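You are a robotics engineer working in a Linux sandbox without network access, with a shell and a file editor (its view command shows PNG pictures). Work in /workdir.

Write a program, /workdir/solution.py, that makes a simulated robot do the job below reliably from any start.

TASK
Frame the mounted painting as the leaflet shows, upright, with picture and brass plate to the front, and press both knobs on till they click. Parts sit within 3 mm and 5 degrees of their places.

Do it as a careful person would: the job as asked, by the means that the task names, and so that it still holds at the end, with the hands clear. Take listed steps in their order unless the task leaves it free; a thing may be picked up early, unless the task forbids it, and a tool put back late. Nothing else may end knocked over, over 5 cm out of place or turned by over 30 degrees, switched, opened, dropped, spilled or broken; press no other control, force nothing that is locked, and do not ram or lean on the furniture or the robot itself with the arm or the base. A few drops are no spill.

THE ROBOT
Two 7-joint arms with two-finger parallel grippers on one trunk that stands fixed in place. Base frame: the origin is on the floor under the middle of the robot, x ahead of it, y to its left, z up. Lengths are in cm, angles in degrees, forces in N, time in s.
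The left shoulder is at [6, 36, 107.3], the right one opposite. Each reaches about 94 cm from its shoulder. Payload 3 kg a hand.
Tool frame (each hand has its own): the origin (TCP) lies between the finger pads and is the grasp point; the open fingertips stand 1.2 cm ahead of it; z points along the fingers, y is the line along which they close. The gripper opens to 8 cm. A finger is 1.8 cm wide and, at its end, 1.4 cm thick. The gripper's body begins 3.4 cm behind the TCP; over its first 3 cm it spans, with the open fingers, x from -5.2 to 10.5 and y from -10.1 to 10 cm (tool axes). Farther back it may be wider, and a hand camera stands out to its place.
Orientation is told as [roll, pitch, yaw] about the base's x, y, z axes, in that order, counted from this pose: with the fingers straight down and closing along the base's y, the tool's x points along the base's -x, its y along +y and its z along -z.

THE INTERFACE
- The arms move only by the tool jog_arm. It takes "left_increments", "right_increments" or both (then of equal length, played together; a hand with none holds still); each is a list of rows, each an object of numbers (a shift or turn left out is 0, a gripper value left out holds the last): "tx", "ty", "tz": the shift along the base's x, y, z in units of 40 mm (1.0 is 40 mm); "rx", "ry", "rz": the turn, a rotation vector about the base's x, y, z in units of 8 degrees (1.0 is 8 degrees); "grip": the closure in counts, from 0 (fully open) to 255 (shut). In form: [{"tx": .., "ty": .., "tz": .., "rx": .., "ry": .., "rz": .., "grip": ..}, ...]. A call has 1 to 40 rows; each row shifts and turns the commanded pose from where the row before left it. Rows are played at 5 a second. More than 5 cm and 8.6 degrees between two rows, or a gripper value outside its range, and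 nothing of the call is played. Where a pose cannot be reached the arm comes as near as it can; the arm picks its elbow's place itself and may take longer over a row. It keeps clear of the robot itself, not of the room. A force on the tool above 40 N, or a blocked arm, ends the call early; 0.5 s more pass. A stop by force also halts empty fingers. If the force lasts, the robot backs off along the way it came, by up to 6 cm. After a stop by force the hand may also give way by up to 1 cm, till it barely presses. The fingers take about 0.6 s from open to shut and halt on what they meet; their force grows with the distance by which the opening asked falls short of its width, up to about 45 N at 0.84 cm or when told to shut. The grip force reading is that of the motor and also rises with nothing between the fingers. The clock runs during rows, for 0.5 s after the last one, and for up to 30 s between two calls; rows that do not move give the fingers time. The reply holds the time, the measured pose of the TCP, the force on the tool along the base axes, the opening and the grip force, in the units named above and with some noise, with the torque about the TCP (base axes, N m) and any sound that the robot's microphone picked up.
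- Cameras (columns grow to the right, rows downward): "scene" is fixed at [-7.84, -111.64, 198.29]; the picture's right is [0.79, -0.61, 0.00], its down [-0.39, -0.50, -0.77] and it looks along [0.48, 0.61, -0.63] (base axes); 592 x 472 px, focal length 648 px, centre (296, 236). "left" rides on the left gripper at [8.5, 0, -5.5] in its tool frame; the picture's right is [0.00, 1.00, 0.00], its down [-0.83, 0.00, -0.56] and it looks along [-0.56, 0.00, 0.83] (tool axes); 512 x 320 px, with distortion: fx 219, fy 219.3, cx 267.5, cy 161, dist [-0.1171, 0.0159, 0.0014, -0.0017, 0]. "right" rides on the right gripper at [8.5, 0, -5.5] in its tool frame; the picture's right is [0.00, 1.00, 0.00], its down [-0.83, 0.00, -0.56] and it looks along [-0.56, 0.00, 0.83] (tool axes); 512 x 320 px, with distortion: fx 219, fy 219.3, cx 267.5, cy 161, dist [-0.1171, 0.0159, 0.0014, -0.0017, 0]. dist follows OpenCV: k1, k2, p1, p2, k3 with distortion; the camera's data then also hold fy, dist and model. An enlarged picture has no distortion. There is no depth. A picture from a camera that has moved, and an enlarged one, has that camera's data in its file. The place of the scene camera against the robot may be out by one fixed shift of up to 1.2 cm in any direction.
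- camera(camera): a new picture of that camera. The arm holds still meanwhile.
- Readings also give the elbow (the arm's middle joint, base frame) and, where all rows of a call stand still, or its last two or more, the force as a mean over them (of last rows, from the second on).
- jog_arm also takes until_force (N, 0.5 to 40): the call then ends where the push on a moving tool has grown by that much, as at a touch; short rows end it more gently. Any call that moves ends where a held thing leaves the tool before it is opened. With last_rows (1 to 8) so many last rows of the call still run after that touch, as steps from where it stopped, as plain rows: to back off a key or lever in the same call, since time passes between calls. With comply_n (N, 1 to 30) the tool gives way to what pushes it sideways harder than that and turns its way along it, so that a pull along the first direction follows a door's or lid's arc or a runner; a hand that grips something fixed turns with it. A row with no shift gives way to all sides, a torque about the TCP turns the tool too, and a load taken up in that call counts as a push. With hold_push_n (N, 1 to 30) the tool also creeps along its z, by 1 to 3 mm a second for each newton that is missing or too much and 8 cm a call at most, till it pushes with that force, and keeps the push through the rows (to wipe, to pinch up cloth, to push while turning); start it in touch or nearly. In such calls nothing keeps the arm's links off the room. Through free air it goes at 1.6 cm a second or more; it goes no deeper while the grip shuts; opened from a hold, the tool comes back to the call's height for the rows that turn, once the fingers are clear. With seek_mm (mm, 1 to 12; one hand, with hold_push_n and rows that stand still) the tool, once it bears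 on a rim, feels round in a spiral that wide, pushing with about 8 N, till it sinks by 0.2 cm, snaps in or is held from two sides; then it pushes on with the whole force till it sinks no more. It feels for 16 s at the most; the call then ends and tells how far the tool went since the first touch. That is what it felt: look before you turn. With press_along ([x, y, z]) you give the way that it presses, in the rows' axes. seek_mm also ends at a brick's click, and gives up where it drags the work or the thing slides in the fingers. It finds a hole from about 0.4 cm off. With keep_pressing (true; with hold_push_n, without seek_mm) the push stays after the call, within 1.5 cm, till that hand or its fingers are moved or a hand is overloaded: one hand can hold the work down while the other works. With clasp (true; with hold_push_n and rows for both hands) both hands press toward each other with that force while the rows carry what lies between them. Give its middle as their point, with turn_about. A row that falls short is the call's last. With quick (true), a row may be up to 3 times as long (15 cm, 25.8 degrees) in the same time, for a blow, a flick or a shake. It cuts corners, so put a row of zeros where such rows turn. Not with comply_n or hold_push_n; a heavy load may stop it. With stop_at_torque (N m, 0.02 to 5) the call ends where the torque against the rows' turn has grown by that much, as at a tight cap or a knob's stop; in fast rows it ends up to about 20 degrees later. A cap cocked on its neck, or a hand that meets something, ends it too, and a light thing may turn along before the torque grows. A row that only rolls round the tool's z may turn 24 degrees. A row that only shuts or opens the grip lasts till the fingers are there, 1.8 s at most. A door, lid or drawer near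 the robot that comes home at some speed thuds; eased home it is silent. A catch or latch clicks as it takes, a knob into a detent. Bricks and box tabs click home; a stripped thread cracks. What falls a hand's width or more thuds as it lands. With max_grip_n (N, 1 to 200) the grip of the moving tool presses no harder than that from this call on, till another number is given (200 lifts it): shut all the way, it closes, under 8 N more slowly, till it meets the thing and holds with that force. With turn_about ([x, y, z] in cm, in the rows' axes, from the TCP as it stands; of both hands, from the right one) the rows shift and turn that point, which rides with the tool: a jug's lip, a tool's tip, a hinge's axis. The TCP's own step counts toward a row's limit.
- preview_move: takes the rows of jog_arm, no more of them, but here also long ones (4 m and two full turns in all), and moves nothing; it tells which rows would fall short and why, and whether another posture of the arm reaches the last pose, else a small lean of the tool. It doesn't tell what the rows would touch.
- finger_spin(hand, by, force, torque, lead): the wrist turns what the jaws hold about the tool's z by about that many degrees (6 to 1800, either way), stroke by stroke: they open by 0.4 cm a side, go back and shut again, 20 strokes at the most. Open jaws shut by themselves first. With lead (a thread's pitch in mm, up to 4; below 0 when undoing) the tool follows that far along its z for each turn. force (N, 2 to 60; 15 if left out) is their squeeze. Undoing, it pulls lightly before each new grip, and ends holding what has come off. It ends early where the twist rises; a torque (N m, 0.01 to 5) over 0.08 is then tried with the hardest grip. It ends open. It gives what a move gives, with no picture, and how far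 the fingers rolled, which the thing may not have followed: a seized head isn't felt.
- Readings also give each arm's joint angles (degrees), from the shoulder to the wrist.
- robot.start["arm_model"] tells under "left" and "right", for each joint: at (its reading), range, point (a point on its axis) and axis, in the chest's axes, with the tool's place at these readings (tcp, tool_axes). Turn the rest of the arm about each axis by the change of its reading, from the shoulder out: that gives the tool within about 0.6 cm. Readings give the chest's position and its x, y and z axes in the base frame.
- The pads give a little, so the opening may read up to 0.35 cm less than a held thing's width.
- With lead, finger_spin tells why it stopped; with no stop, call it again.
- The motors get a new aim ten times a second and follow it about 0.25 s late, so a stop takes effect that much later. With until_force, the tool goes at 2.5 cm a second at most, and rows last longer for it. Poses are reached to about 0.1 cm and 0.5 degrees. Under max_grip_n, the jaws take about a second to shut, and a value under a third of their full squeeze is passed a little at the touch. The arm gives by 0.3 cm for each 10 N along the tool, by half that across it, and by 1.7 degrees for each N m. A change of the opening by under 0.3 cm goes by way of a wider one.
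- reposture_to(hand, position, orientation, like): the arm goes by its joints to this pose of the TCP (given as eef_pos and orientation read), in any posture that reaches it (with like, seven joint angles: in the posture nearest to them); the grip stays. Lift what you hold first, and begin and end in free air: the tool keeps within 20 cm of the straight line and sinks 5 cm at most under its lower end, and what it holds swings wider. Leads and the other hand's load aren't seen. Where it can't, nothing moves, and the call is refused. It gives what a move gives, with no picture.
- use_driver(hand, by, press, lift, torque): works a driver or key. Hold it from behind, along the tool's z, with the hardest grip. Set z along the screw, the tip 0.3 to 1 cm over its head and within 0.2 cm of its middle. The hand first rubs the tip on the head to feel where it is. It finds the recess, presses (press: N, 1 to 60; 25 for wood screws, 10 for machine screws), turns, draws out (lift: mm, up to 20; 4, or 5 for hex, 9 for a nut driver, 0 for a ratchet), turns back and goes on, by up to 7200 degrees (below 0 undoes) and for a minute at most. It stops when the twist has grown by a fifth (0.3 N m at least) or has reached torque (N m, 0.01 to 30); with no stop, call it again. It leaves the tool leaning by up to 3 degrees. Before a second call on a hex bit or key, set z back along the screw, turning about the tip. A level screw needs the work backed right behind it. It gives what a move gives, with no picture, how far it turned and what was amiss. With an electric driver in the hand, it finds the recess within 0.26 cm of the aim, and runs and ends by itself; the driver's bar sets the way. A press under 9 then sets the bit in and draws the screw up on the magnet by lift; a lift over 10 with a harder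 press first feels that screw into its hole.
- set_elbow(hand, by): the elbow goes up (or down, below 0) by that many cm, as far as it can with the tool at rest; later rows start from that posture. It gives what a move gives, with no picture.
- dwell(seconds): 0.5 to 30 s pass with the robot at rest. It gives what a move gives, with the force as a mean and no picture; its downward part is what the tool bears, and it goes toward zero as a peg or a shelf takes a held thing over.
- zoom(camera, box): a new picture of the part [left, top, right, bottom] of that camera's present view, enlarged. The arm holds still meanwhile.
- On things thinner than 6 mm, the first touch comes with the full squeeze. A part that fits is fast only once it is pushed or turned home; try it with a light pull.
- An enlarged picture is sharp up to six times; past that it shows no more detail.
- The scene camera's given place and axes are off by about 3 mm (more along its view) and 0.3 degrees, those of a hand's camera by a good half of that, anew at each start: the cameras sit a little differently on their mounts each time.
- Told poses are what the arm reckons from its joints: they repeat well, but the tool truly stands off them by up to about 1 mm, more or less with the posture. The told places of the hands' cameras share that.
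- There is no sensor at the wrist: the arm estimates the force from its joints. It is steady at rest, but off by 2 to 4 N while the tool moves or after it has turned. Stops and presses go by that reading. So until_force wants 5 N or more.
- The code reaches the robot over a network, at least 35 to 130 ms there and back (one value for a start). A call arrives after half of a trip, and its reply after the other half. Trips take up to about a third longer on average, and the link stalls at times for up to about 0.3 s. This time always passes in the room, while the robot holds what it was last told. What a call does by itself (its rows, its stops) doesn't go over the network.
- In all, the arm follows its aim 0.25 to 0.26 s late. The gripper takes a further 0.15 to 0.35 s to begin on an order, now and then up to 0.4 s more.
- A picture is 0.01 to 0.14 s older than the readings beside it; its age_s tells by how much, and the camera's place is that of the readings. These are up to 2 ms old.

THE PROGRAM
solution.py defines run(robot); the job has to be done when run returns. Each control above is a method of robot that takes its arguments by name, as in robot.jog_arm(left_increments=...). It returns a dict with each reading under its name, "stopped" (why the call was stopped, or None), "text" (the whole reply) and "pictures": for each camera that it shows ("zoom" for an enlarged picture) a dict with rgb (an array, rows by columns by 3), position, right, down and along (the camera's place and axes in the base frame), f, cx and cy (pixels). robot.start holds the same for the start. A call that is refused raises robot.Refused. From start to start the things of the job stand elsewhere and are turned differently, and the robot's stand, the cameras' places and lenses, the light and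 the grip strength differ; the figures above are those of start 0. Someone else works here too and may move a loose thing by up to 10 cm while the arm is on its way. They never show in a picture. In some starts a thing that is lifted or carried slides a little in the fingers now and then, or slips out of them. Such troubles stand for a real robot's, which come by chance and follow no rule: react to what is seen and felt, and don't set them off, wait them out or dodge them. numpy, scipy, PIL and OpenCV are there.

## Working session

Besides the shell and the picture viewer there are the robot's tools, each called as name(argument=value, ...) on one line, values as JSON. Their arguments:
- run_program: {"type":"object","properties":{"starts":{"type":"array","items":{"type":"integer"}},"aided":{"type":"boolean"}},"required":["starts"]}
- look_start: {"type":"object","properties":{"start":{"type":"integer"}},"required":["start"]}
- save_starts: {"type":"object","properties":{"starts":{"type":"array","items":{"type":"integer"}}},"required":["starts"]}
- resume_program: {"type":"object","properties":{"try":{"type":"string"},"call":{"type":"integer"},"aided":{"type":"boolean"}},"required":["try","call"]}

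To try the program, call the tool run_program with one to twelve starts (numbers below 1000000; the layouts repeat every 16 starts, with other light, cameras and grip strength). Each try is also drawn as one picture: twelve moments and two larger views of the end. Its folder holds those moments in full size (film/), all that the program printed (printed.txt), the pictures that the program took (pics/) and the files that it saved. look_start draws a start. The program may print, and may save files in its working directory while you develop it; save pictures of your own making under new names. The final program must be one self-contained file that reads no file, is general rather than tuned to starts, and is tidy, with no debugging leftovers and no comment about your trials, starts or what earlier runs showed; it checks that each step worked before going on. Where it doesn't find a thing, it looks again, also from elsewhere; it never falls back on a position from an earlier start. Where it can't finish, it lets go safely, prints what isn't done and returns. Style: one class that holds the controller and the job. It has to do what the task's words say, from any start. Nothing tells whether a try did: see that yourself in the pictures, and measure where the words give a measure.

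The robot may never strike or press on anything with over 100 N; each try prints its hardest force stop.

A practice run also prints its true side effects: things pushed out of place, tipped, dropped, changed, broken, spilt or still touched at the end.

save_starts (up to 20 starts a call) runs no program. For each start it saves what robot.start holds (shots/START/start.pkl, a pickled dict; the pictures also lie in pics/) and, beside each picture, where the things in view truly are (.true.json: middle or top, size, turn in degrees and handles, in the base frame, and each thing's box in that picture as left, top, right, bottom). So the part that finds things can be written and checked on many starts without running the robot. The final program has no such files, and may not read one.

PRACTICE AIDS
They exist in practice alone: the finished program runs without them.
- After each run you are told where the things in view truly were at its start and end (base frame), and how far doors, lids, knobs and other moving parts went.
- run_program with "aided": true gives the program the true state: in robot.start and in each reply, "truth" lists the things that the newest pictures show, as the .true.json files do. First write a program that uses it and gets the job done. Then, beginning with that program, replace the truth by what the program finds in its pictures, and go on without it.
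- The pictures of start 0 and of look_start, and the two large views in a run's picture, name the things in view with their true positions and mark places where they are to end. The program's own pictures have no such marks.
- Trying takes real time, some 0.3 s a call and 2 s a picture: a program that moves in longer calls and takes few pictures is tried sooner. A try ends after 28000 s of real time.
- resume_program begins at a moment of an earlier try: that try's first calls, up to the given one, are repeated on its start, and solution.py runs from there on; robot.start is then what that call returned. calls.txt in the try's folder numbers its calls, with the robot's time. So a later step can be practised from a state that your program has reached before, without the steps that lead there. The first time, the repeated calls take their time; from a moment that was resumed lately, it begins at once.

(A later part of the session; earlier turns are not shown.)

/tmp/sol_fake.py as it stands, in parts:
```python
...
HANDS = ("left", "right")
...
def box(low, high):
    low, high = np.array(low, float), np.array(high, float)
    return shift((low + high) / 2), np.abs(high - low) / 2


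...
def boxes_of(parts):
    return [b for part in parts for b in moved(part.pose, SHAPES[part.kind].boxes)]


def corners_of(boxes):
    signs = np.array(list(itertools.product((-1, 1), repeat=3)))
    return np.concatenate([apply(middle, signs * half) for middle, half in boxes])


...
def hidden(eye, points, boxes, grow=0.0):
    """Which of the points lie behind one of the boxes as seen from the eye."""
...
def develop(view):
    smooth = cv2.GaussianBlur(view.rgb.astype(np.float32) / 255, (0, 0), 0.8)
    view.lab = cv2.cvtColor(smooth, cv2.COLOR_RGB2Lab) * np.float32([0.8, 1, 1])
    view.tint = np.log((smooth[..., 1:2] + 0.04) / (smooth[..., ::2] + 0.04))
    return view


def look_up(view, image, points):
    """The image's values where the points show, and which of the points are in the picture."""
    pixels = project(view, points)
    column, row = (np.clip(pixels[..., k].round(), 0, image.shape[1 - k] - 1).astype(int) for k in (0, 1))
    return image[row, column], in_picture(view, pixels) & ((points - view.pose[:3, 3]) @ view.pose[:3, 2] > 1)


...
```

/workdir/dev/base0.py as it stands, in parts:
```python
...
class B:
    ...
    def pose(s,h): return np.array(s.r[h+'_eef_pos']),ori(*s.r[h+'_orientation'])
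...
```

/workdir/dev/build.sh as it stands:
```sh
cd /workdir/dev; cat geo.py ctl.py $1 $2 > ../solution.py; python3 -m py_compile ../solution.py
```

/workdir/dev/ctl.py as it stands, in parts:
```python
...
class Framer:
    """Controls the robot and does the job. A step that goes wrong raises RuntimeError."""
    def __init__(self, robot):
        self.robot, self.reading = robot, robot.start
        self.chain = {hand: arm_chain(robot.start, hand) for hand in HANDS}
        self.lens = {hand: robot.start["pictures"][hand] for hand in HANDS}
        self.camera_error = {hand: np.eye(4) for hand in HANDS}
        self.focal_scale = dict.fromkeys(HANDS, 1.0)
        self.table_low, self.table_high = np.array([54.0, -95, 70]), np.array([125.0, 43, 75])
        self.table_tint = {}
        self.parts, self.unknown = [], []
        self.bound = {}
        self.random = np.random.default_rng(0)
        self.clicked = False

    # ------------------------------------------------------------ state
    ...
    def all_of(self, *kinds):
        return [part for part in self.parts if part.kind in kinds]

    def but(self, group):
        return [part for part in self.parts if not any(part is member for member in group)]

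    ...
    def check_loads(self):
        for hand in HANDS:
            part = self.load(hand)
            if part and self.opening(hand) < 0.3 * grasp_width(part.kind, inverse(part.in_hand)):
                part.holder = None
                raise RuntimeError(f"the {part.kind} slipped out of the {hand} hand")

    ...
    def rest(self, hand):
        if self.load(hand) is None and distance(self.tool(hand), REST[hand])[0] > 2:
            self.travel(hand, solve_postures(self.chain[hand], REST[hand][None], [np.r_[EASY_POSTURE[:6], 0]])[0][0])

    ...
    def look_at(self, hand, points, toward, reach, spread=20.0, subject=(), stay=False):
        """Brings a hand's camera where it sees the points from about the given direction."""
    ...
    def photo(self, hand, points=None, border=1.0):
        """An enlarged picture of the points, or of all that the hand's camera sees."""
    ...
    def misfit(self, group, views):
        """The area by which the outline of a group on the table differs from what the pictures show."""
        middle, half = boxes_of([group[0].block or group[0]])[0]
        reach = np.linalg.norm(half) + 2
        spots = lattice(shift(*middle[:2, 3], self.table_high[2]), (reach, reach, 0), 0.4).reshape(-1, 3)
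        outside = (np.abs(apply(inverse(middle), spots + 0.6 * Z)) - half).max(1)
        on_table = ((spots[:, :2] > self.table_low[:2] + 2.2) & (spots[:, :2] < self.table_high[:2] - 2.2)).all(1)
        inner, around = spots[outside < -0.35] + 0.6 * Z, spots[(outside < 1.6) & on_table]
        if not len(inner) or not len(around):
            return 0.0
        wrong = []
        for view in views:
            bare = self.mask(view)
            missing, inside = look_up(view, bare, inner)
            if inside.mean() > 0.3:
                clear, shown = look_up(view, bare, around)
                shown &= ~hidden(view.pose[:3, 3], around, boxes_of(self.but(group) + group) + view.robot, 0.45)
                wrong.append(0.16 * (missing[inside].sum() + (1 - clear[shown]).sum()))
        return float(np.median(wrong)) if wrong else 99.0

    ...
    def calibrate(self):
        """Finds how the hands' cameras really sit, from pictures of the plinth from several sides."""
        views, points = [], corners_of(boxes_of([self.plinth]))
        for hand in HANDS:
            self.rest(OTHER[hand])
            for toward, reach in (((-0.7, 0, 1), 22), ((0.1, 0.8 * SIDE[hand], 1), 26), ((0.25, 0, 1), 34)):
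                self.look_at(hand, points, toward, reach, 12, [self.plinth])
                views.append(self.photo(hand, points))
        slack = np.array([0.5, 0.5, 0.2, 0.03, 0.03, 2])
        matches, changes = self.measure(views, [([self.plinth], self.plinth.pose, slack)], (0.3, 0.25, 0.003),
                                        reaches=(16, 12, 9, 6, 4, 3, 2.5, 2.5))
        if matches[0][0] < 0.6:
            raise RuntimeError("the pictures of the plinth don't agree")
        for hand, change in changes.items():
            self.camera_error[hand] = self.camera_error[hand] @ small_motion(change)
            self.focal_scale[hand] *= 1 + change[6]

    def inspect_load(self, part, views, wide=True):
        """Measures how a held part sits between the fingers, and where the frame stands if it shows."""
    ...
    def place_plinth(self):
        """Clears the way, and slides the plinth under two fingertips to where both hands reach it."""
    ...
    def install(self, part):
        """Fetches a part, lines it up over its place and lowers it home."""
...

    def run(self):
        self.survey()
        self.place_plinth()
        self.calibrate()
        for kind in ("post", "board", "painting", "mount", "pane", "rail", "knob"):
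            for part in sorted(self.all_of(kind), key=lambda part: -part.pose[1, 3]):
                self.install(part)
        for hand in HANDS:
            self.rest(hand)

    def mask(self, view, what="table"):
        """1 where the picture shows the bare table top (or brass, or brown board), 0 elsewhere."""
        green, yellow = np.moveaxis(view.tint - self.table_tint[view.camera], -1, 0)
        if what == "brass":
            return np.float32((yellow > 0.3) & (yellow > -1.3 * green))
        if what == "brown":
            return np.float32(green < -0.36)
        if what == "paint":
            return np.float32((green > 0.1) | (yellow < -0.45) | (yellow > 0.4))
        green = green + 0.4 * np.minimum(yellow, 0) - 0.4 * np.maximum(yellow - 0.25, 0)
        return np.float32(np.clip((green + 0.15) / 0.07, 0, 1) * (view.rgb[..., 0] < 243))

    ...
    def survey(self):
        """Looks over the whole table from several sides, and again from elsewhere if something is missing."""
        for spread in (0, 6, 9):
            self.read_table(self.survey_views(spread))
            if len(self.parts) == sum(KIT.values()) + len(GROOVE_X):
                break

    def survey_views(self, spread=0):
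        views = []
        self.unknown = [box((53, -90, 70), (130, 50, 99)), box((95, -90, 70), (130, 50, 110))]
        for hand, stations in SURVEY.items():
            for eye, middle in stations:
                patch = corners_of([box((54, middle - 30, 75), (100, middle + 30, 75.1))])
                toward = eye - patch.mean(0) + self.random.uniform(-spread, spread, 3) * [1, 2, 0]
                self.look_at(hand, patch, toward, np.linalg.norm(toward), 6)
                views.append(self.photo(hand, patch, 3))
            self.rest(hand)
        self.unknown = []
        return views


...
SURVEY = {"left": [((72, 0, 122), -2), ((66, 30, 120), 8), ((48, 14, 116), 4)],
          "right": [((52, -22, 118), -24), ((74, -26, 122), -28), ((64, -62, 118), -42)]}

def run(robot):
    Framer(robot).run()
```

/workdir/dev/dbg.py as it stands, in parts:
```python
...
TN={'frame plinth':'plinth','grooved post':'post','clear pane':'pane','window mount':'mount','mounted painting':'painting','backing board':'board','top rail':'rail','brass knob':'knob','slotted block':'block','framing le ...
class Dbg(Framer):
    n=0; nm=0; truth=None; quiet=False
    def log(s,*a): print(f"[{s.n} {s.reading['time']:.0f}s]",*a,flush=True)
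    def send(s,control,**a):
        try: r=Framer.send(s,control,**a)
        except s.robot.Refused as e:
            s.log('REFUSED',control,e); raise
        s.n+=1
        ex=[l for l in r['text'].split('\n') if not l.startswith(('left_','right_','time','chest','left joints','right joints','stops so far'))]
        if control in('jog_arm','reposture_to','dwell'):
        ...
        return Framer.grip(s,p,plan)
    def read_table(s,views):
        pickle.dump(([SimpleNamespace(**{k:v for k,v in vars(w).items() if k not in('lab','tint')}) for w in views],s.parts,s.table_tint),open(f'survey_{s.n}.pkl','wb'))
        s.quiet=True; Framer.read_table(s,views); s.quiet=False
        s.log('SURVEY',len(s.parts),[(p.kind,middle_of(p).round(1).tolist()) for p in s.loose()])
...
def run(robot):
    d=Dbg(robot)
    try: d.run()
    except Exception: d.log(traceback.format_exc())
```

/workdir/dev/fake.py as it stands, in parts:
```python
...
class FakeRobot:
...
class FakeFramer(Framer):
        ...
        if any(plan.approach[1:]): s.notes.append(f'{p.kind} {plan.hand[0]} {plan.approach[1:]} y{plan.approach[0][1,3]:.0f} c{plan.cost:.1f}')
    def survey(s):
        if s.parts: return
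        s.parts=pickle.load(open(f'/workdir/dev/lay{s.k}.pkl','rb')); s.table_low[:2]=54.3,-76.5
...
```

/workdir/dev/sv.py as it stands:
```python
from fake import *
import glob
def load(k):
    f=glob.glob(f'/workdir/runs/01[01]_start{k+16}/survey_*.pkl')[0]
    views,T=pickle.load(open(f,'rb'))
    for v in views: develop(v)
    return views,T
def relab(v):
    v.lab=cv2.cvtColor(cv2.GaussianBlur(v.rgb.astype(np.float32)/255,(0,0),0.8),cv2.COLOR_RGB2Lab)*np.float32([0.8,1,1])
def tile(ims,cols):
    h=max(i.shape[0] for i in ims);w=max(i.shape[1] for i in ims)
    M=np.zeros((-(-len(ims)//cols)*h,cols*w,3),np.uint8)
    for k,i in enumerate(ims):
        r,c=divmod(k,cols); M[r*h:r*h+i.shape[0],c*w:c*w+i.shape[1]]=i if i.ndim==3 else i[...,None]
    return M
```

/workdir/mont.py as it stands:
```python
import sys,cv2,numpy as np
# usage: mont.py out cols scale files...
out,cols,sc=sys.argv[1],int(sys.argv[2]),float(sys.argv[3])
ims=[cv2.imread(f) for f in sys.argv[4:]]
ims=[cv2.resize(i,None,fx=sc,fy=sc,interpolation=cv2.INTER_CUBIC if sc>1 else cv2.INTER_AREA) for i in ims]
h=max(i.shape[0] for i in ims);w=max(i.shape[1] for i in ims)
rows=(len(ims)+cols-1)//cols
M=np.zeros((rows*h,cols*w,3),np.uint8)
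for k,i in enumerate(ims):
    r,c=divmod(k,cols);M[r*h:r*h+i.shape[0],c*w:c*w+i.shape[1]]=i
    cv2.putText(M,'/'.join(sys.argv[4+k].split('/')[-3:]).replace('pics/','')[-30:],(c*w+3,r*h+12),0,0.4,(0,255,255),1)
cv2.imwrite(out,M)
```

```bash
cd /workdir/runs/012_start8; ls | head -40; cut -c1-220 printed.txt | grep -v jog | head -70; cd /workdir; python3 mont.py /tmp/a.png 2 1.3 runs/012_start8/m0127*.jpg runs/012_start5/m0027*.jpg
```

```text
calls.txt
film
film.png
m0027_001_rail.jpg
m0027_001_rail.pkl
m0040_002_rail.jpg
m0040_002_rail.pkl
m0045_003_post.jpg
m0045_003_post.pkl
m0059_004_post.jpg
m0059_004_post.pkl
m0064_005_knob.jpg
m0064_005_knob.pkl
m0075_006_knob.jpg
m0075_006_knob.pkl
m0078_007_knob.jpg
m0078_007_knob.pkl
m0090_008_knob.jpg
m0090_008_knob.pkl
m0096_009_plinth.jpg
m0096_009_plinth.pkl
m0102_010_plinth.jpg
m0102_010_plinth.pkl
m0124_011_plinth.jpg
m0124_011_plinth.pkl
m0127_012_pane.jpg
m0127_012_pane.pkl
pics
printed.txt
solution.py
state_124.pkl
survey_23.pkl
[23 36s] SURVEY 15 [('leaflet', [101.6, -25.2, 88.2]), ('plinth', [79.5, -14.6, 76.2]), ('pane', [65.1, -42.2, 84.5]), ('mount', [66.4, 22.2, 84.5]), ('board', [84.8, 9.0, 84.5]), ('painting', [82.5, -43.0, 84.5]), ('rai
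[23 36s] === park rail [ 59.99 -17.25  75.7 ]
[23 36s]   grip rail right (0, 0) [0.  0.  1.5] 0.2
[27 55s]   fit m0027_001_rail [('rail', 0.85, 116, array([ 0.07,  0.06,  0.  , -0.  ,  0.  , -0.23]))] 
[27 55s]   match rail 0.83 misfit 0.23
[30 60s] hold right rail at [-0.    0.02  1.59] z [ 0.  0. -1.] w 3.53 tool [ 60.03 -17.17  76.59] q [ 13.  35.   6. 120.  -8.  25. -63.]
[40 76s]   fit m0040_002_rail [('rail', 0.87, 118, array([ 0.09, -0.  , -0.  , -0.  ,  0.  , -0.06]))] 
[40 76s]   match rail 0.82 misfit 0.38
[40 76s] parked [ 76.09 -60.    75.7 ]
[40 76s] === park post [76.98 -0.46 76.6 ]
[40 76s]   grip post right (0, 0) [-0.45  0.    7.  ] 1.1
[45 83s]   fit m0045_003_post [('post', 0.94, 96, array([ 0.31,  0.05, -0.  , -0.  , -0.  , -0.04]))] 
[45 83s]   match post 0.94 misfit 0.0
[48 88s] hold right post at [-0.35  0.    6.94] z [ 1. -0. -0.] w 2.17 tool [75.22 -0.47 76.95] q [  21.   68.   11.   55.  -12.   58. -149.]
[59 107s]   fit m0059_004_post [('post', 1.0, 94, array([-0.12, -0.16, -0.  ,  0.  ,  0.  , -0.39]))] 
[59 107s]   match post 1.0 misfit 0.0
[59 107s] parked [ 67.94 -61.91  76.6 ]
[59 107s] === park knob [67.81 -8.1  76.1 ]
[59 107s]   grip knob right (0, 0) [0.   0.   1.55] 0.2
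[64 113s]   fit m0064_005_knob [('knob', 0.76, 42, array([-0.03, -0.04, -0.  ,  0.  , -0.  , -0.14]))] 
[64 113s]   match knob 0.76 misfit 0.0
[67 118s] hold right knob at [-0.05 -0.    1.58] z [-0. -0. -1.] w 2.01 tool [67.73 -8.11 76.58] q [19. 48.  6. 94. -7. 38. 30.]
[75 131s]   fit m0075_006_knob [('knob', 0.76, 42, array([ 0.07, -0.09, -0.  ,  0.  ,  0.  , -0.66]))] 
[75 131s]   match knob 0.76 misfit 0.0
[75 131s] parked [ 58.07 -25.84  76.1 ]
[75 131s] === park knob [ 68.09 -15.15  76.1 ]
[75 131s]   grip knob right (0, 0) [0.   0.   1.55] 0.1
[78 134s]   fit m0078_007_knob [('knob', 0.74, 42, array([ 0.07, -0.06, -0.  ,  0.  , -0.  , -0.15]))] 
[78 134s]   match knob 0.74 misfit 0.0
[81 139s] hold right knob at [-0.   -0.03  1.42] z [-0. -0. -1.] w 1.98 tool [ 68.17 -15.24  76.42] q [ 16.  45.   2. 100.  -3.  35. -68.]
[90 154s]   fit m0090_008_knob [('knob', 0.79, 42, array([ 0.03,  0.06, -0.  ,  0.  , -0.  , -0.4 ]))] 
[90 154s]   match knob 0.79 misfit 0.0
[90 154s] parked [ 58.03 -53.94  76.1 ]
[96 161s]   fit m0096_009_plinth [('plinth', 0.83, 143, array([ 0.01,  0.07, -0.  ,  0.  ,  0.  , -0.11]))] 
[96 161s]   match plinth 0.83 misfit 0.0
[102 174s]   fit m0102_010_plinth [('plinth', 0.82, 150, array([ 0.06, -0.03, -0.  ,  0.  ,  0.  , -0.29]))] 
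[102 174s]   match plinth 0.82 misfit 0.0
[124 210s]   fit m0124_011_plinth [('plinth', 0.98, 1313, array([ 0.05, -0.02, -0.08, -0.02, -0.  , -0.11]))] {'left': array([ 0.05,  0.02, -0.3 , -0.19, -0.19,  0.15,  0.52]), 'right': array([ 0.16,  0.06, -0.26,  0.11,
[124 210s] STATE 124 cpu 24
[124 210s] === install post
[124 210s] === slide pane [ 65.1  -42.23  84.5 ]
[124 210s]   grip pane right (0, 0) [ 0.   0.  16.8] 0.2
[127 216s]   fit m0127_012_pane [('pane', 0.99, 113, array([ 0.03,  0.04, -0.  , -0.14, -0.19,  0.11]))] 
[127 216s]   match pane 0.24 misfit 2.62
[127 216s] Traceback (most recent call last):
  File "solution.py", line 1661, in run
    try: d.run()
         ~~~~~^^
  File "solution.py", line 1440, in run
    self.install(part)
    ~~~~~~~~~~~~^^^^^^
  File "solution.py", line 1641, in install
    s.save(f'{s.n}'); s.log('=== install',part.kind); Framer.install(s,part)
                                                      ~~~~~~~~~~~~~~^^^^^^^^
  File "solution.py", line 1396, in install
    plan = self.fetch(part)
  File "solution.py", line 1365, in fetch
    self.pick(part, self.make_way(part, {hand: proper[hand] + [(grasp, penalty + 5 * (not proper[OTHER[hand]]))
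                    ~~~~~~~~~~~~~^^^^^^^^^^^^^^^^^^^^^^^^^^^^^^^^^^^^^^^^^^^^^^^^^^^^^^^^^^^^^^^^^^^^^^^^^^^^^^
                                                               for grasp, penalty in passing] for hand in HANDS}))
                                                               ^^^^^^^^^^^^^^^^^^^^^^^^^^^^^^^^^^^^^^^^^^^^^^^^^^
  File "solution.py", line 1094, in make_way
    (self.slide_aside if other.block else self.park)(other, swept + self.frame_room())
    ~~~~~~~~~~~~~~~~~~~~~~~~~~~~~~~~~~~~~~~~~~~~~~~~^^^^^^^^^^^^^^^^^^^^^^^^^^^^^^^^^^
  File "solution.py", line 1647, in slide_aside
    s.log('=== slide',p.kind,middle_of(p)); Framer.slide_aside(s,p,k); s.log('slid',middle_of(p),yaw_of(p.pose))
                                            ~~~~~~~~~~~~~~~~~~^^^^^^^
  File "solution.py", line 1236, in slide_aside
    self.grip(sheet, plan)
    ~~~~~~~~~^^^^^^^^^^^^^
```

View /tmp/a.png

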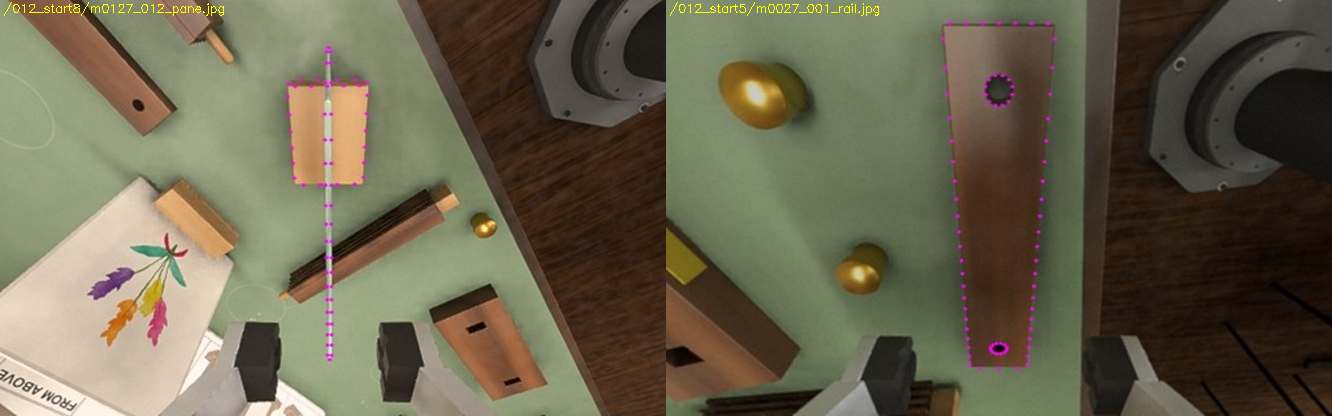

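```bash
cd /workdir/dev; export OMP_NUM_THREADS=1 OPENBLAS_NUM_THREADS=1; cat > mf.py <<'E'
from sv import *
import __main__
def state(run,k,tag):
    f=Framer(FakeRobot(k%16)); f.__dict__.update(pickle.load(open(f'/workdir/runs/{run}_start{k}/state_{tag}.pkl','rb'))); return f
def meas(run,k,n):
    views,bodies,others,cs,o=pickle.load(open(glob.glob(f'/workdir/runs/{run}_start{k}/m{n:04d}_*.pkl')[-1],'rb'))
    for v in views: develop(v)
    return views,bodies,others,cs,o
if __name__=='__main__':
    f=state('012',8,124); views,bodies,others,cs,o=meas('012',8,127)
    f.parts=others+bodies[0][0]; v=views[0]
    m=f.mask(v); print(f.table_tint, np.median(v.tint[m>0.5],0))
    cv2.imwrite('/tmp/a.png',np.hstack([v.rgb[...,::-1],np.uint8(np.dstack([m]*3)*255)]))
E
python3 mf.py
```

```text
{'left': array([0.09, 0.24], dtype=float32), 'right': array([0.06, 0.24], dtype=float32)} [0.06 0.24]
```

View /tmp/a.png

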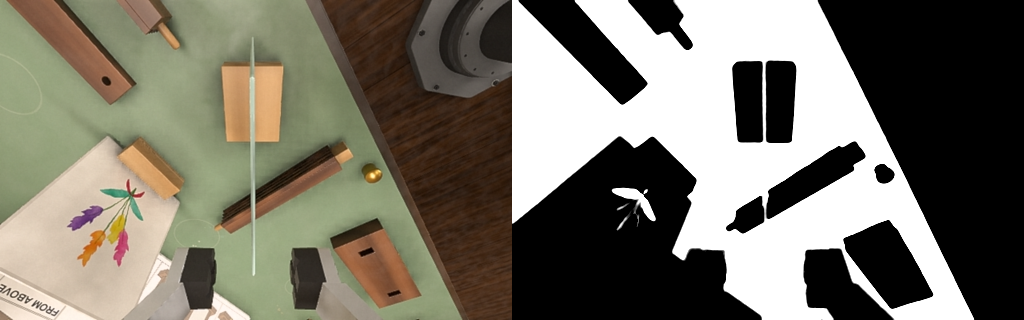

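```bash
cd /workdir/dev; export OMP_NUM_THREADS=1 OPENBLAS_NUM_THREADS=1; python3 - <<'E'
s=open('ctl.py').read()
s=s.replace('''                clear, shown = look_up(view, bare, around)
''','''                inside &= ~hidden(view.pose[:3, 3], inner, boxes_of(self.all_of("pane")), 0.15)
                clear, shown = look_up(view, bare, around)
''')
a=s.index('    def run(self):'); b=s.index('    def mask(')
s=s[:a]+'''    def undone(self):
        """The parts that are not in their places yet, in the leaflet's order."""
        return [kind for kind in ORDER
                for _ in range(KIT.get(kind, 1) - sum(part.seat is not None for part in self.all_of(kind)))]

    def work(self):
        self.survey()
        if not self.all_of("plinth"):
            raise RuntimeError("the plinth is nowhere to be seen")
        if len(self.frame) == 1:
            self.place_plinth()
        if not self.calibrated:
            self.calibrate()
        while self.undone():
            kind = self.undone()[0]
            waiting = [part for part in self.all_of(kind) if part.seat is None]
            if not waiting:
                raise RuntimeError(f"the {kind} is nowhere to be seen")
            self.install(max(waiting, key=lambda part: (part.holder is not None, part.pose[1, 3])))

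    def run(self):
        for _ in range(SETBACKS):
            try:
                self.work()
                break
            except RuntimeError as trouble:
                self.report(trouble)
        for hand in HANDS:
            self.rest(hand)

    def report(self, trouble):
        print(f"Looking again: {trouble}.")

'''+s[b:]
s=s.replace('''                part.holder = None
                raise RuntimeError(f"the {part.kind} slipped''','''                self.parts = self.but([part])
                raise RuntimeError(f"the {part.kind} slipped''')
s=s.replace("        self.clicked = False\n","        self.clicked = self.calibrated = False\n")
s=s.replace('''            self.focal_scale[hand] *= 1 + change[6]
''','''            self.focal_scale[hand] *= 1 + change[6]
        self.calibrated = True
''')
s=s.replace('''        views = []
        self.unknown = [box((53, -90, 70), (130, 50, 99)), box((95, -90, 70), (130, 50, 110))]
        for hand, stations in SURVEY.items():
            for eye, middle in stations:
                patch = corners_of([box((54, middle - 30, 75), (100, middle + 30, 75.1))])
                toward = eye - patch.mean(0) + self.random.uniform(-spread, spread, 3) * [1, 2, 0]
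                self.look_at(hand, patch, toward, np.linalg.norm(toward), 6)
                views.append(self.photo(hand, patch, 3))
            self.rest(hand)
        self.unknown = []
        return views
''','''        views, free = [], [hand for hand in HANDS if self.load(hand) is None]
        for hand in free if self.parts else ():
            self.rest(hand)
        self.unknown = [box((53, -90, 70), (130, 50, 99)), box((95, -90, 70), (130, 50, 110))]
        try:
            for hand in free:
                for eye, middle in SURVEY[hand]:
                    patch = corners_of([box((54, middle - 30, 75), (100, middle + 30, 75.1))])
                    toward = eye - patch.mean(0) + self.random.uniform(-spread, spread, 3) * [1, 2, 0]
                    self.look_at(hand, patch, toward, np.linalg.norm(toward), 6)
                    views.append(self.photo(hand, patch, 3))
                self.rest(hand)
        finally:
            self.unknown = []
        return views
''')
s=s.replace('''KIT = {''','''ORDER = ("post", "board", "painting", "mount", "pane", "rail", "knob")
SETBACKS = 12
KIT = {''')
open('ctl.py','w').write(s)
d=open('dbg.py').read()
d=d.replace("    def read_table(s,views):","""    def report(s,e):
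        s.log('TROUBLE',e,[x.name for x in traceback.extract_tb(e.__traceback__) if x.name not in('run','work')]); s.trouble=getattr(s,'trouble',0)+1
        if s.trouble>=MAXT or any(p.holder for p in s.parts): raise SystemError('stop')
    def read_table(s,views):""")
d=d.replace("def run(robot):","MAXT=3\ndef run(robot):").replace("    except Exception: d.log(traceback.format_exc())","    except SystemError: pass\n    except Exception: d.log(traceback.format_exc())\n    open('log.txt','w').write(''.join(LOG)); print(''.join(l[:160]+'\\n'*(len(l)>160) for l in LOG if 'TROUBLE' in l or 'Traceback' in l or 'NOTE' in l),'undone',d.undone())")
d=d.replace("""    def log(s,*a): print(f"[{s.n} {s.reading['time']:.0f}s]",*a,flush=True)""","""    def log(s,*a):
        LOG.append(f"[{s.n} {s.reading['time']:.0f}s] "+' '.join(map(str,a))+'\\n'); open('log.txt','a').write(LOG[-1])""").replace("class Dbg","LOG=[]\nclass Dbg")
open('dbg.py','w').write(d)
f=open('fake.py').read()
f=f.replace("    def survey(s):","    def report(s,e): raise e\n    def survey(s):")
open('fake.py','w').write(f)
E
python3 fake.py 5 8 1 | cut -c1-300; sh build.sh dbg.py
```

```text
5 OK 317 calls 74 pics 19 s park rail [ 60. -46.]; park post [58. 20.]; park knob [ 68. -40.]; park knob [ 58. -26.]; board l (0, 24) y0 c3.1; painting r (0, 12) y0 c2.0; pane r (0, 6) y0 c1.5
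8 OK 333 calls 75 pics 22 s park rail [ 76. -60.]; park post [ 68. -62.]; park knob [ 60. -26.]; park knob [ 58. -54.]; slide pane [ 0. -2.] -50; board l (0, 12) y3 c2.6
1 OK 322 calls 75 pics 24 s park rail [ 64. -50.]; park post [ 68. -64.]; park knob [ 60. -28.]; park knob [ 58. -42.]; slide mount [-5. -3.] 0; board l (0, 24) y0 c2.9; painting r (0, 30) y0 c3.3
```

run_program(starts=[5,8], aided=true)

```text
start 5: the program ran to its end; ended at 672 s after 435 calls; force stops 0; side effects: none; picture: runs/013_start5/film.png
truly, at the start (base frame, cm): frame plinth middle [80.0, -16.2, 76.2], turned -81.0 degrees; grooved post middle [75.9, -0.7, 76.6], turned -90.0 degrees; grooved post middle [69.5, -34.0, 76.6], turned -110.0 degrees; clear pane middle [82.1, -56.3, 84.5], turned -61.0 degrees; window mount middle [76.6, 24.7, 84.5], turned -116.0 degrees; mounted painting middle [87.6, -42.7, 84.5], turned -108.0 degrees; backing board middle [86.5, 7.3, 84.5], turned -88.0 degrees; top rail middle [60.2, -13.2, 75.7], turned -98.0 degrees; brass knob middle [67.1, -13.0, 76.1], turned -73.0 degrees; brass knob middle [67.5, -21.1, 76.1], turned -71.0 degrees; slotted block middle [76.4, 24.8, 76.3], turned -116.0 degrees; slotted block middle [87.5, -42.7, 76.3], turned -108.0 degrees; slotted block middle [86.3, 7.3, 76.3], turned -88.0 degrees; slotted block middle [82.2, -56.2, 76.3], turned -61.0 degrees
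truly, at the end (base frame, cm): frame plinth middle [64.9, -8.8, 76.2], turned -94.0 degrees; grooved post middle [65.4, -1.8, 86.6], turned -94.0 degrees; grooved post middle [64.5, -15.7, 86.6], turned 86.0 degrees; clear pane middle [82.1, -56.3, 84.5], turned -61.0 degrees; window mount middle [76.6, 24.7, 84.5], turned -116.0 degrees; mounted painting middle [72.2, -20.7, 76.5], turned 158.0 degrees; backing board middle [65.9, -8.9, 86.3], turned -94.0 degrees; top rail middle [59.9, -46.1, 75.7], turned -98.0 degrees; brass knob middle [60.0, -25.8, 76.1], turned -73.0 degrees; brass knob middle [68.0, -42.0, 76.1], turned -71.0 degrees
[301 442s] TROUBLE the painting slipped out of the right hand ['install', 'install', 'hover', 'settle', 'settle', 'glide', 'check_loads']
[371 562s] TROUBLE the painting is nowhere to be seen []
[435 672s] TROUBLE the painting is nowhere to be seen []
 undone ['painting', 'mount', 'pane', 'rail', 'knob', 'knob']

start 8: the program ran to its end; ended at 591 s after 366 calls; force stops 0; side effects: fr mount is still touched; picture: runs/013_start8/film.png
truly, at the start (base frame, cm): frame plinth middle [79.6, -14.7, 76.2], turned -106.0 degrees; grooved post middle [77.2, -0.6, 76.6], turned -89.0 degrees; grooved post middle [70.0, -30.9, 76.6], turned -87.0 degrees; clear pane middle [65.1, -42.4, 84.5], turned -126.0 degrees; window mount middle [66.5, 22.0, 84.5], turned -88.0 degrees; mounted painting middle [82.5, -43.1, 84.5], turned -92.0 degrees; backing board middle [84.8, 8.9, 84.5], turned -66.0 degrees; top rail middle [60.1, -17.3, 75.7], turned -92.0 degrees; brass knob middle [67.9, -8.2, 76.1], turned -119.0 degrees; brass knob middle [68.1, -15.3, 76.1], turned -82.0 degrees; slotted block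 middle [66.4, 22.0, 76.3], turned -88.0 degrees; slotted block middle [65.3, -42.4, 76.3], turned -126.0 degrees; slotted block middle [84.7, 8.8, 76.3], turned -66.0 degrees; slotted block middle [82.4, -43.1, 76.3], turned -92.0 degrees
truly, at the end (base frame, cm): frame plinth middle [64.3, -6.4, 76.2], turned -91.0 degrees; grooved post middle [64.2, -13.3, 86.6], turned 88.0 degrees; grooved post middle [64.5, 0.6, 86.6], turned -91.0 degrees; clear pane middle [65.3, -44.0, 84.5], turned -176.0 degrees; window mount middle [63.9, -6.2, 105.4], turned -93.0 degrees; mounted painting middle [64.6, -6.4, 86.3], turned -91.0 degrees; backing board middle [65.3, -6.3, 86.3], turned -91.0 degrees; top rail middle [75.9, -60.3, 75.7], turned -92.0 degrees; brass knob middle [58.0, -25.9, 76.1], turned -29.0 degrees; brass knob middle [58.1, -54.1, 76.1], turned -75.0 degrees; slotted block middle [66.3, 22.0, 76.3], turned -88.0 degrees; slotted block middle [84.5, 8.8, 76.3], turned -66.0 degrees
[84 151s] TROUBLE the knob slipped out of the right hand ['place_plinth', 'park', 'park', 'pick', 'glide', 'check_loads']
[85 152s] TROUBLE the right arm was stopped on its way ['survey', 'survey_views', 'rest', 'travel']
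[366 591s] TROUBLE the frame is not where it was ['install', 'install', 'sight']
 undone ['mount', 'pane', 'rail', 'knob', 'knob']
```

```bash
cd /workdir/runs/013_start8; sed 's/array//g; s/  */ /g' log.txt | cut -c1-260 | awk 'NR>=24' | grep -v "match \|SURVEY" | head -170
```

```text
[66 122s] fit m0066_005_knob [('knob', 0.76, 42, ([-0.09, -0.05, -0. , 0. , -0. , -0.11]))] 
[68 126s] jog right {'until_force': 9} [67.74, -8.07, 76.57] F [0.6, 0.9, 1.1] w 4.15 []
[69 128s] hold right knob at [-0.04 0. 1.54] z [-0. -0.01 -1. ] w 2.01 tool [67.71 -8.17 76.54] q [20. 48. 5. 94. -6. 38. 31.]
[74 138s] jog right {'until_force': 6} [57.97, -26.01, 76.56] F [1.2, -0.4, -1.4] w 2.01 ['stopped in row 6 (right hand): the force on the tool changed by as much as was asked; the commanded pose now l']
[77 140s] fit m0077_006_knob [('knob', 0.76, 42, ([ 0.04, -0.14, -0. , 0. , 0. , -0.36]))] 
[77 140s] parked [ 58.04 -25.89 76.1 ]
[77 140s] === park knob [ 68.12 -15.16 76.1 ]
[77 140s] grip knob right (0, 0) [0. 0. 1.55] 0.1
[80 143s] fit m0080_007_knob [('knob', 0.74, 42, ([-0.04, -0.08, -0. , 0. , -0. , -0.83]))] 
[82 147s] jog right {'until_force': 9} [68.13, -15.26, 76.54] F [-1.6, 0.0, -0.7] w 4.22 []
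[83 148s] hold right knob at [-0. -0. 1.52] z [ 0. -0. -1.] w 1.98 tool [ 68.12 -15.26 76.52] q [ 16. 44. 3. 101. -3. 35. -40.]
[84 151s] TROUBLE the knob slipped out of the right hand ['place_plinth', 'park', 'park', 'pick', 'glide', 'check_loads']
[85 152s] rep right {} [68.0, -15.25, 81.61] F [-1.3, -0.2, -0.9] w 0.0 ['stopped (right hand): the held thing left the tool; the commanded pose is now the measured one']
[85 152s] POSTURE off [ 15.4 38.4 3.3 102.7 -3. 39.1 -40.5] [ 10.34 16.06 0.63 111.18 -2.7 52.87 -28.25]
[85 152s] TROUBLE the right arm was stopped on its way ['survey', 'survey_views', 'rest', 'travel']
[112 196s] === park knob [ 68.03 -15.09 76.1 ]
[112 196s] grip knob right (0, 0) [0. 0. 1.55] 0.2
[117 208s] fit m0117_008_knob [('knob', 0.76, 42, ([ 0.03, -0.06, -0. , 0. , -0. , -0.97]))] 
[119 212s] jog right {'until_force': 9} [68.06, -15.21, 76.61] F [-1.7, 1.2, 0.4] w 4.19 []
[120 213s] hold right knob at [-0.02 -0.04 1.56] z [ 0. 0. -1.] w 1.98 tool [ 68.06 -15.21 76.56] q [ 16. 44. 2. 101. -3. 35. -37.]
[126 225s] jog right {'until_force': 6} [58.07, -54.05, 76.55] F [0.6, 1.5, -0.5] w 1.98 ['stopped in row 6 (right hand): the force on the tool changed by as much as was asked; the commanded pose now l']
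[129 228s] fit m0129_009_knob [('knob', 0.7, 40, ([ 0.05, -0. , -0. , 0. , -0. , -0.62]))] 
[129 228s] parked [ 58.05 -54. 76.1 ]
[135 236s] fit m0135_010_plinth [('plinth', 0.86, 143, ([-0.02, 0.05, -0. , 0. , 0. , -0.29]))] 
[137 239s] jog right {'until_force': 6} [79.56, -14.54, 78.59] F [1.0, -0.2, 0.4] w 7.97 ['stopped in row 7 (right hand): the force on the tool changed by as much as was asked; the commanded pose now l']
[138 241s] jog right {'hold_push_n': 12} [79.59, -14.49, 78.59] F [-1.7, -1.6, 12.3] w 8.0 []
[139 247s] jog right {'hold_push_n': 12} [64.21, -6.1, 78.6] F [2.6, -4.2, 12.0] w 7.97 []
[141 248s] fit m0141_011_plinth [('plinth', 0.83, 150, ([ 0.04, -0.06, -0. , 0. , 0. , -0.59]))] 
[163 285s] fit m0163_012_plinth [('plinth', 0.99, 1315, ([ 0.08, -0.04, -0.09, -0.02, -0. , 0.1 ]))] {'left': ([-0.05, 0.08, -0.32, -0.04, 0.06, 0.14, 0.51]), 'right': ([ 0.12, 0.08, -0.21, 0.17, -0.1 , -0.11, 0.11])}
[163 285s] STATE 163 cpu 34
[163 285s] === install post
[163 285s] === slide pane [ 65.12 -42.25 84.5 ]
[163 285s] grip pane right (0, 0) [ 0. 0. 16.8] 0.2
[166 291s] fit m0166_013_pane [('pane', 0.99, 113, ([ 0.02, 0.05, -0. , -0.09, -0.13, 0.04]))] 
[168 295s] jog right {'until_force': 9} [65.04, -42.16, 92.42] F [-0.2, -0.7, -0.2] w 3.16 []
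[169 297s] hold right pane at [-0. -0.03 16.82] z [ 0. -0.01 -1. ] w 0.15 tool [ 65.04 -42.16 92.42] q [ -8. 18. 2. 118. -2. 44. -59.]
[172 305s] slid [ 65.29 -44.06 84.53] -85.50174549530587
[172 305s] grip post right (0, 0) [-0.45 0. 8.5 ] 0.1
[177 311s] fit m0177_014_post [('post', 0.99, 89, ([-0.03, 0.1 , 0. , -0. , 0. , -0.12]))] 
[179 314s] jog right {'until_force': 9} [69.26, -30.78, 76.94] F [-2.1, 0.2, -0.2] w 4.15 []
[180 316s] hold right post at [-0.35 -0. 8.5 ] z [ 1. 0. -0.] w 2.17 tool [ 69.26 -30.78 76.95] q [ 5. 41. -0. 106. 0. 33. 2.]
[185 325s] fit m0185_015_post [('post', 0.96, 115, ([ 0.12, 0.06, -0.04, -0.04, -0.29, 0.06]))] 
[186 325s] ribbing (np.float64(1.0), np.float64(0.003580412559763327))
[191 332s] fit m0191_016_post [('post', 0.87, 93, ([-0.09, 0.04, -0.04, 0.25, 0.12, -0.14]))] 
[193 335s] jog left {'until_force': 9} [71.34, 4.67, 98.19] F [0.8, 0.1, -1.0] w 5.7 []
[194 337s] hold left post at [-0. 0.03 17.42] z [ 0. -0. -1.] w 3.19 tool [71.34 4.67 98.22] q [ 9. 46. 5. 72. 54. 84. -18.]
[205 354s] fit m0205_017_post [('post', 1.0, 178, ([ 0.16, 0.17, -0.25, 1.03, -0.4 , 0.66]))] 
[206 354s] fit m0206_018_post [('post', 1.0, 287, ([-0.22, -0.05, 0.21, -0.06, 0.52, 0.21])), ('plinth', 1.0, 273, ([ 0.06, -0.01, -0.06, -0.03, -0.01, -0.07]))] 
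[211 360s] settled 5 miss [0.01 0. 0.03] [-0.13 0.35 -0.17]
[213 360s] fit m0213_019_post [('post', 0.98, 283, ([ 0. , -0.01, -0.06, -0.05, 0.03, 0.06])), ('plinth', 0.96, 310, ([ 0.01, 0.01, -0.02, -0.01, 0.04, 0.13]))] 
[220 368s] settled 7 miss [ 0.01 0. -0.02] [-0.17 0.24 0.25]
[221 370s] jog left {'until_force': 6} [64.61, 0.59, 95.94] F [-0.5, 1.0, -1.0] w 3.19 []
[222 374s] jog left {'until_force': 22} [64.64, 0.53, 94.81] F [-2.6, 1.0, 15.4] w 3.19 []
[225 376s] fit m0225_020_plinth [('plinth', 0.97, 292, ([-0.06, -0.02, 0. , 0. , 0. , 0.08]))] 
[225 376s] STATE 225 cpu 39
[225 376s] === install post
[225 376s] grip post right (0, 0) [-0.45 0. 7. ] 1.0
[233 391s] fit m0233_021_post [('post', 1.0, 88, ([-0.05, 0.16, 0. , -0. , 0. , -0.2 ]))] 
[235 395s] jog right {'until_force': 9} [68.07, -64.1, 77.06] F [0.1, 1.1, 0.4] w 4.15 []
[236 397s] hold right post at [-0.46 0. 7.02] z [1. 0. 0.] w 2.17 tool [ 68.05 -64.13 77.06] q [ -21. 48. -4. 94. 4. 39. -117.]
[244 409s] fit m0244_022_post [('post', 0.94, 89, ([ 0.24, -0. , -0.22, 0.37, -1.17, 0.07]))] 
[245 409s] ribbing (np.float64(1.0), np.float64(0.0072046018658708105))
[250 418s] fit m0250_023_post [('post', 0.86, 81, ([-0.03, -0.01, 0.11, -0.35, 0.52, 0.13]))] 
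[252 421s] jog left {'until_force': 9} [68.9, -8.01, 104.61] F [-2.6, -1.0, 0.7] w 5.67 []
[253 423s] hold left post at [ 0. -0.01 17.43] z [-0. -0. -1.] w 3.19 tool [ 68.93 -7.98 104.58] q [ 16. 32. 17. 89. 48. 44. -163.]
[266 443s] fit m0266_024_post [('post', 0.99, 181, ([ 0.23, -0.05, -0.2 , -0.44, -0.72, 0.31]))] 
[267 443s] fit m0267_025_post [('post', 1.0, 275, ([-0.15, -0.03, 0.1 , -0.07, 0.4 , 0.12])), ('plinth', 1.0, 234, ([ 0.05, -0. , -0.04, 0.07, -0.02, -0.12]))] 
[271 448s] settled 4 miss [-0.03 0.02 -0.01] [0.17 0.06 0.4 ]
[273 448s] fit m0273_026_post [('post', 1.0, 276, ([-0. , -0.01, 0.01, -0.09, -0.01, 0.1 ])), ('plinth', 0.84, 241, ([ 0. , 0.01, 0.03, 0.02, 0.01, -0.01]))] 
[274 449s] settled 1 miss [-0.03 0. 0.05] [0.05 0.04 0. ]
[275 451s] jog left {'until_force': 6} [64.27, -13.26, 96.03] F [-0.1, 0.8, -0.8] w 3.19 []
[276 455s] jog left {'until_force': 22} [64.29, -13.3, 94.81] F [-4.2, 2.4, 17.1] w 3.19 []
[279 458s] fit m0279_027_plinth [('plinth', 0.97, 319, ([-0.05, 0. , 0. , 0. , -0. , 0.38]))] 
[279 458s] STATE 279 cpu 43
[279 458s] === install board
[279 458s] grip board left (0, 12) [ 0. 3. 16.8] 2.5
[286 471s] fit m0286_028_board [('board', 0.94, 93, ([-0.02, 0.19, -0. , 0.04, -0.08, 0.24]))] 
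[288 476s] jog left {'until_force': 9} [81.81, 10.94, 92.59] F [-0.5, 0.7, 0.4] w 3.29 []
[289 478s] hold left board at [-0. 2.98 16.75] z [ 0. -0. -1.] w 0.22 tool [81.8 10.94 92.61] q [ 18. 55. 1. 56. -6. 65. -44.]
[294 486s] fit m0294_029_board [('board', 1.0, 113, ([ 0.03, -0.01, 0.06, 0.05, -0.05, -0.03]))] 
[295 486s] fit m0295_030_board [('board', 0.99, 184, ([-0.03, 0. , 0.04, -0.08, 0.11, 0.4 ])), ('plinth', 0.98, 291, ([ 0.02, -0.02, -0.04, -0.08, -0.15, -0.39]))] 
[297 489s] settled 2 miss [ 0.01 0.01 -0.03] [0.03 0.29 0.24]
[299 489s] fit m0299_031_board [('board', 0.89, 172, ([-0.02, -0.01, 0.04, 0.04, -0.02, 0.24])), ('plinth', 0.95, 376, ([ 0.01, 0. , -0. , -0. , -0.07, 0.03]))] 
[304 494s] settled 5 miss [ 0.01 0.03 -0.04] [-0.15 -0.16 -0.05]
[305 497s] jog left {'until_force': 6} [65.24, -3.18, 111.57] F [-0.4, 1.0, -0.3] w 0.22 []
[306 504s] jog left {'until_force': 8} [65.26, -3.23, 98.8] F [1.1, -0.5, 0.4] w 0.22 ['left hand out of reach, approached as far as the arm can: row 27 (row 27: the arm would meet the other arm; sh']
[309 507s] fit m0309_032_plinth [('plinth', 0.93, 273, ([ 0.01, -0. , 0. , 0. , -0. , -0.04]))] 
[309 507s] STATE 309 cpu 45
[309 507s] === install painting
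[309 507s] grip painting right (0, 0) [ 0. 0. 16.8] 1.1
[317 519s] fit m0317_033_painting [('painting', 1.0, 112, ([-0.06, 0.01, 0. , -0.01, 0.01, -0.35]))] 
[319 523s] jog right {'until_force': 9} [82.6, -43.04, 92.32] F [-1.3, 1.3, -1.9] w 3.22 []
[320 524s] hold right painting at [ 0. -0.03 16.73] z [-0. -0. -1.] w 0.15 tool [ 82.61 -43.05 92.33] q [ -6. 52. 2. 61. -2. 68. -93.]
[329 539s] fit m0329_034_painting [('painting', 1.0, 111, ([-0.03, 0.07, 0.06, 0.95, 0.03, 0.09]))] 
[330 539s] fit m0330_035_painting [('painting', 1.0, 166, ([-0.02, -0.04, -0.06, 0.04, -0.02, 0.1 ])), ('plinth', 0.96, 274, ([ 0.06, -0.01, 0.04, -0.01, -0.06, -0.03]))] 
[334 545s] settled 4 miss [-0.01 -0.02 -0.03] [-0.15 0.19 -0.19]
[336 545s] fit m0336_036_painting [('painting', 0.99, 147, ([ 0.01, -0. , 0.04, 0.09, -0.07, 0.11])), ('plinth', 0.96, 317, ([-0. , 0. , 0.06, 0. , -0.01, 0.06]))] 
[343 552s] settled 7 miss [ 0.05 -0.02 0.03] [ 0.03 0.03 -0.14]
[344 554s] jog right {'until_force': 6} [64.63, -6.32, 111.47] F [-0.9, 0.6, -0.7] w 0.15 []
[345 561s] jog right {'until_force': 8} [64.65, -6.24, 96.74] F [0.5, -0.7, -0.5] w 0.15 []
[348 563s] fit m0348_037_plinth [('plinth', 0.6, 131, ([ 0.03, 0.18, -0. , 0.01, -0. , -1.63]))] 
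[348 563s] STATE 348 cpu 47
[348 563s] === install mount
[348 563s] grip mount left (0, 0) [ 0. 0. 16.8] 0.7
[354 572s] fit m0354_038_mount [('mount', 1.0, 114, ([ 0.07, 0. , -0. , 0.01, -0.2 , 0.05]))] 
[356 576s] jog left {'until_force': 9} [66.58, 22.23, 92.35] F [-1.5, -1.3, 0.2] w 3.22 []
[357 578s] hold left mount at [ 0. 0.01 16.76] z [-0. 0. -1.] w 0.15 tool [66.58 22.22 92.36] q [ 8. 23. 5. 110. -2. 48. -74.]
[365 591s] fit m0365_039_mount [('mount', 0.83, 114, ([-0.05, -0.1 , 0.19, -0.95, 0.1 , 0.33]))] 
[366 591s] fit m0366_040_mount [('mount', 0.88, 160, ([ 0.02, -0.1 , 0.06, -0.03, -0.17, 0.25])), ('plinth', 0.08, 156, ([ 0.35, 0.01, -0.05, 0.02, -0.02, 3.34]))] 
[366 591s] TROUBLE the frame is not where it was ['install', 'install', 'sight']
```

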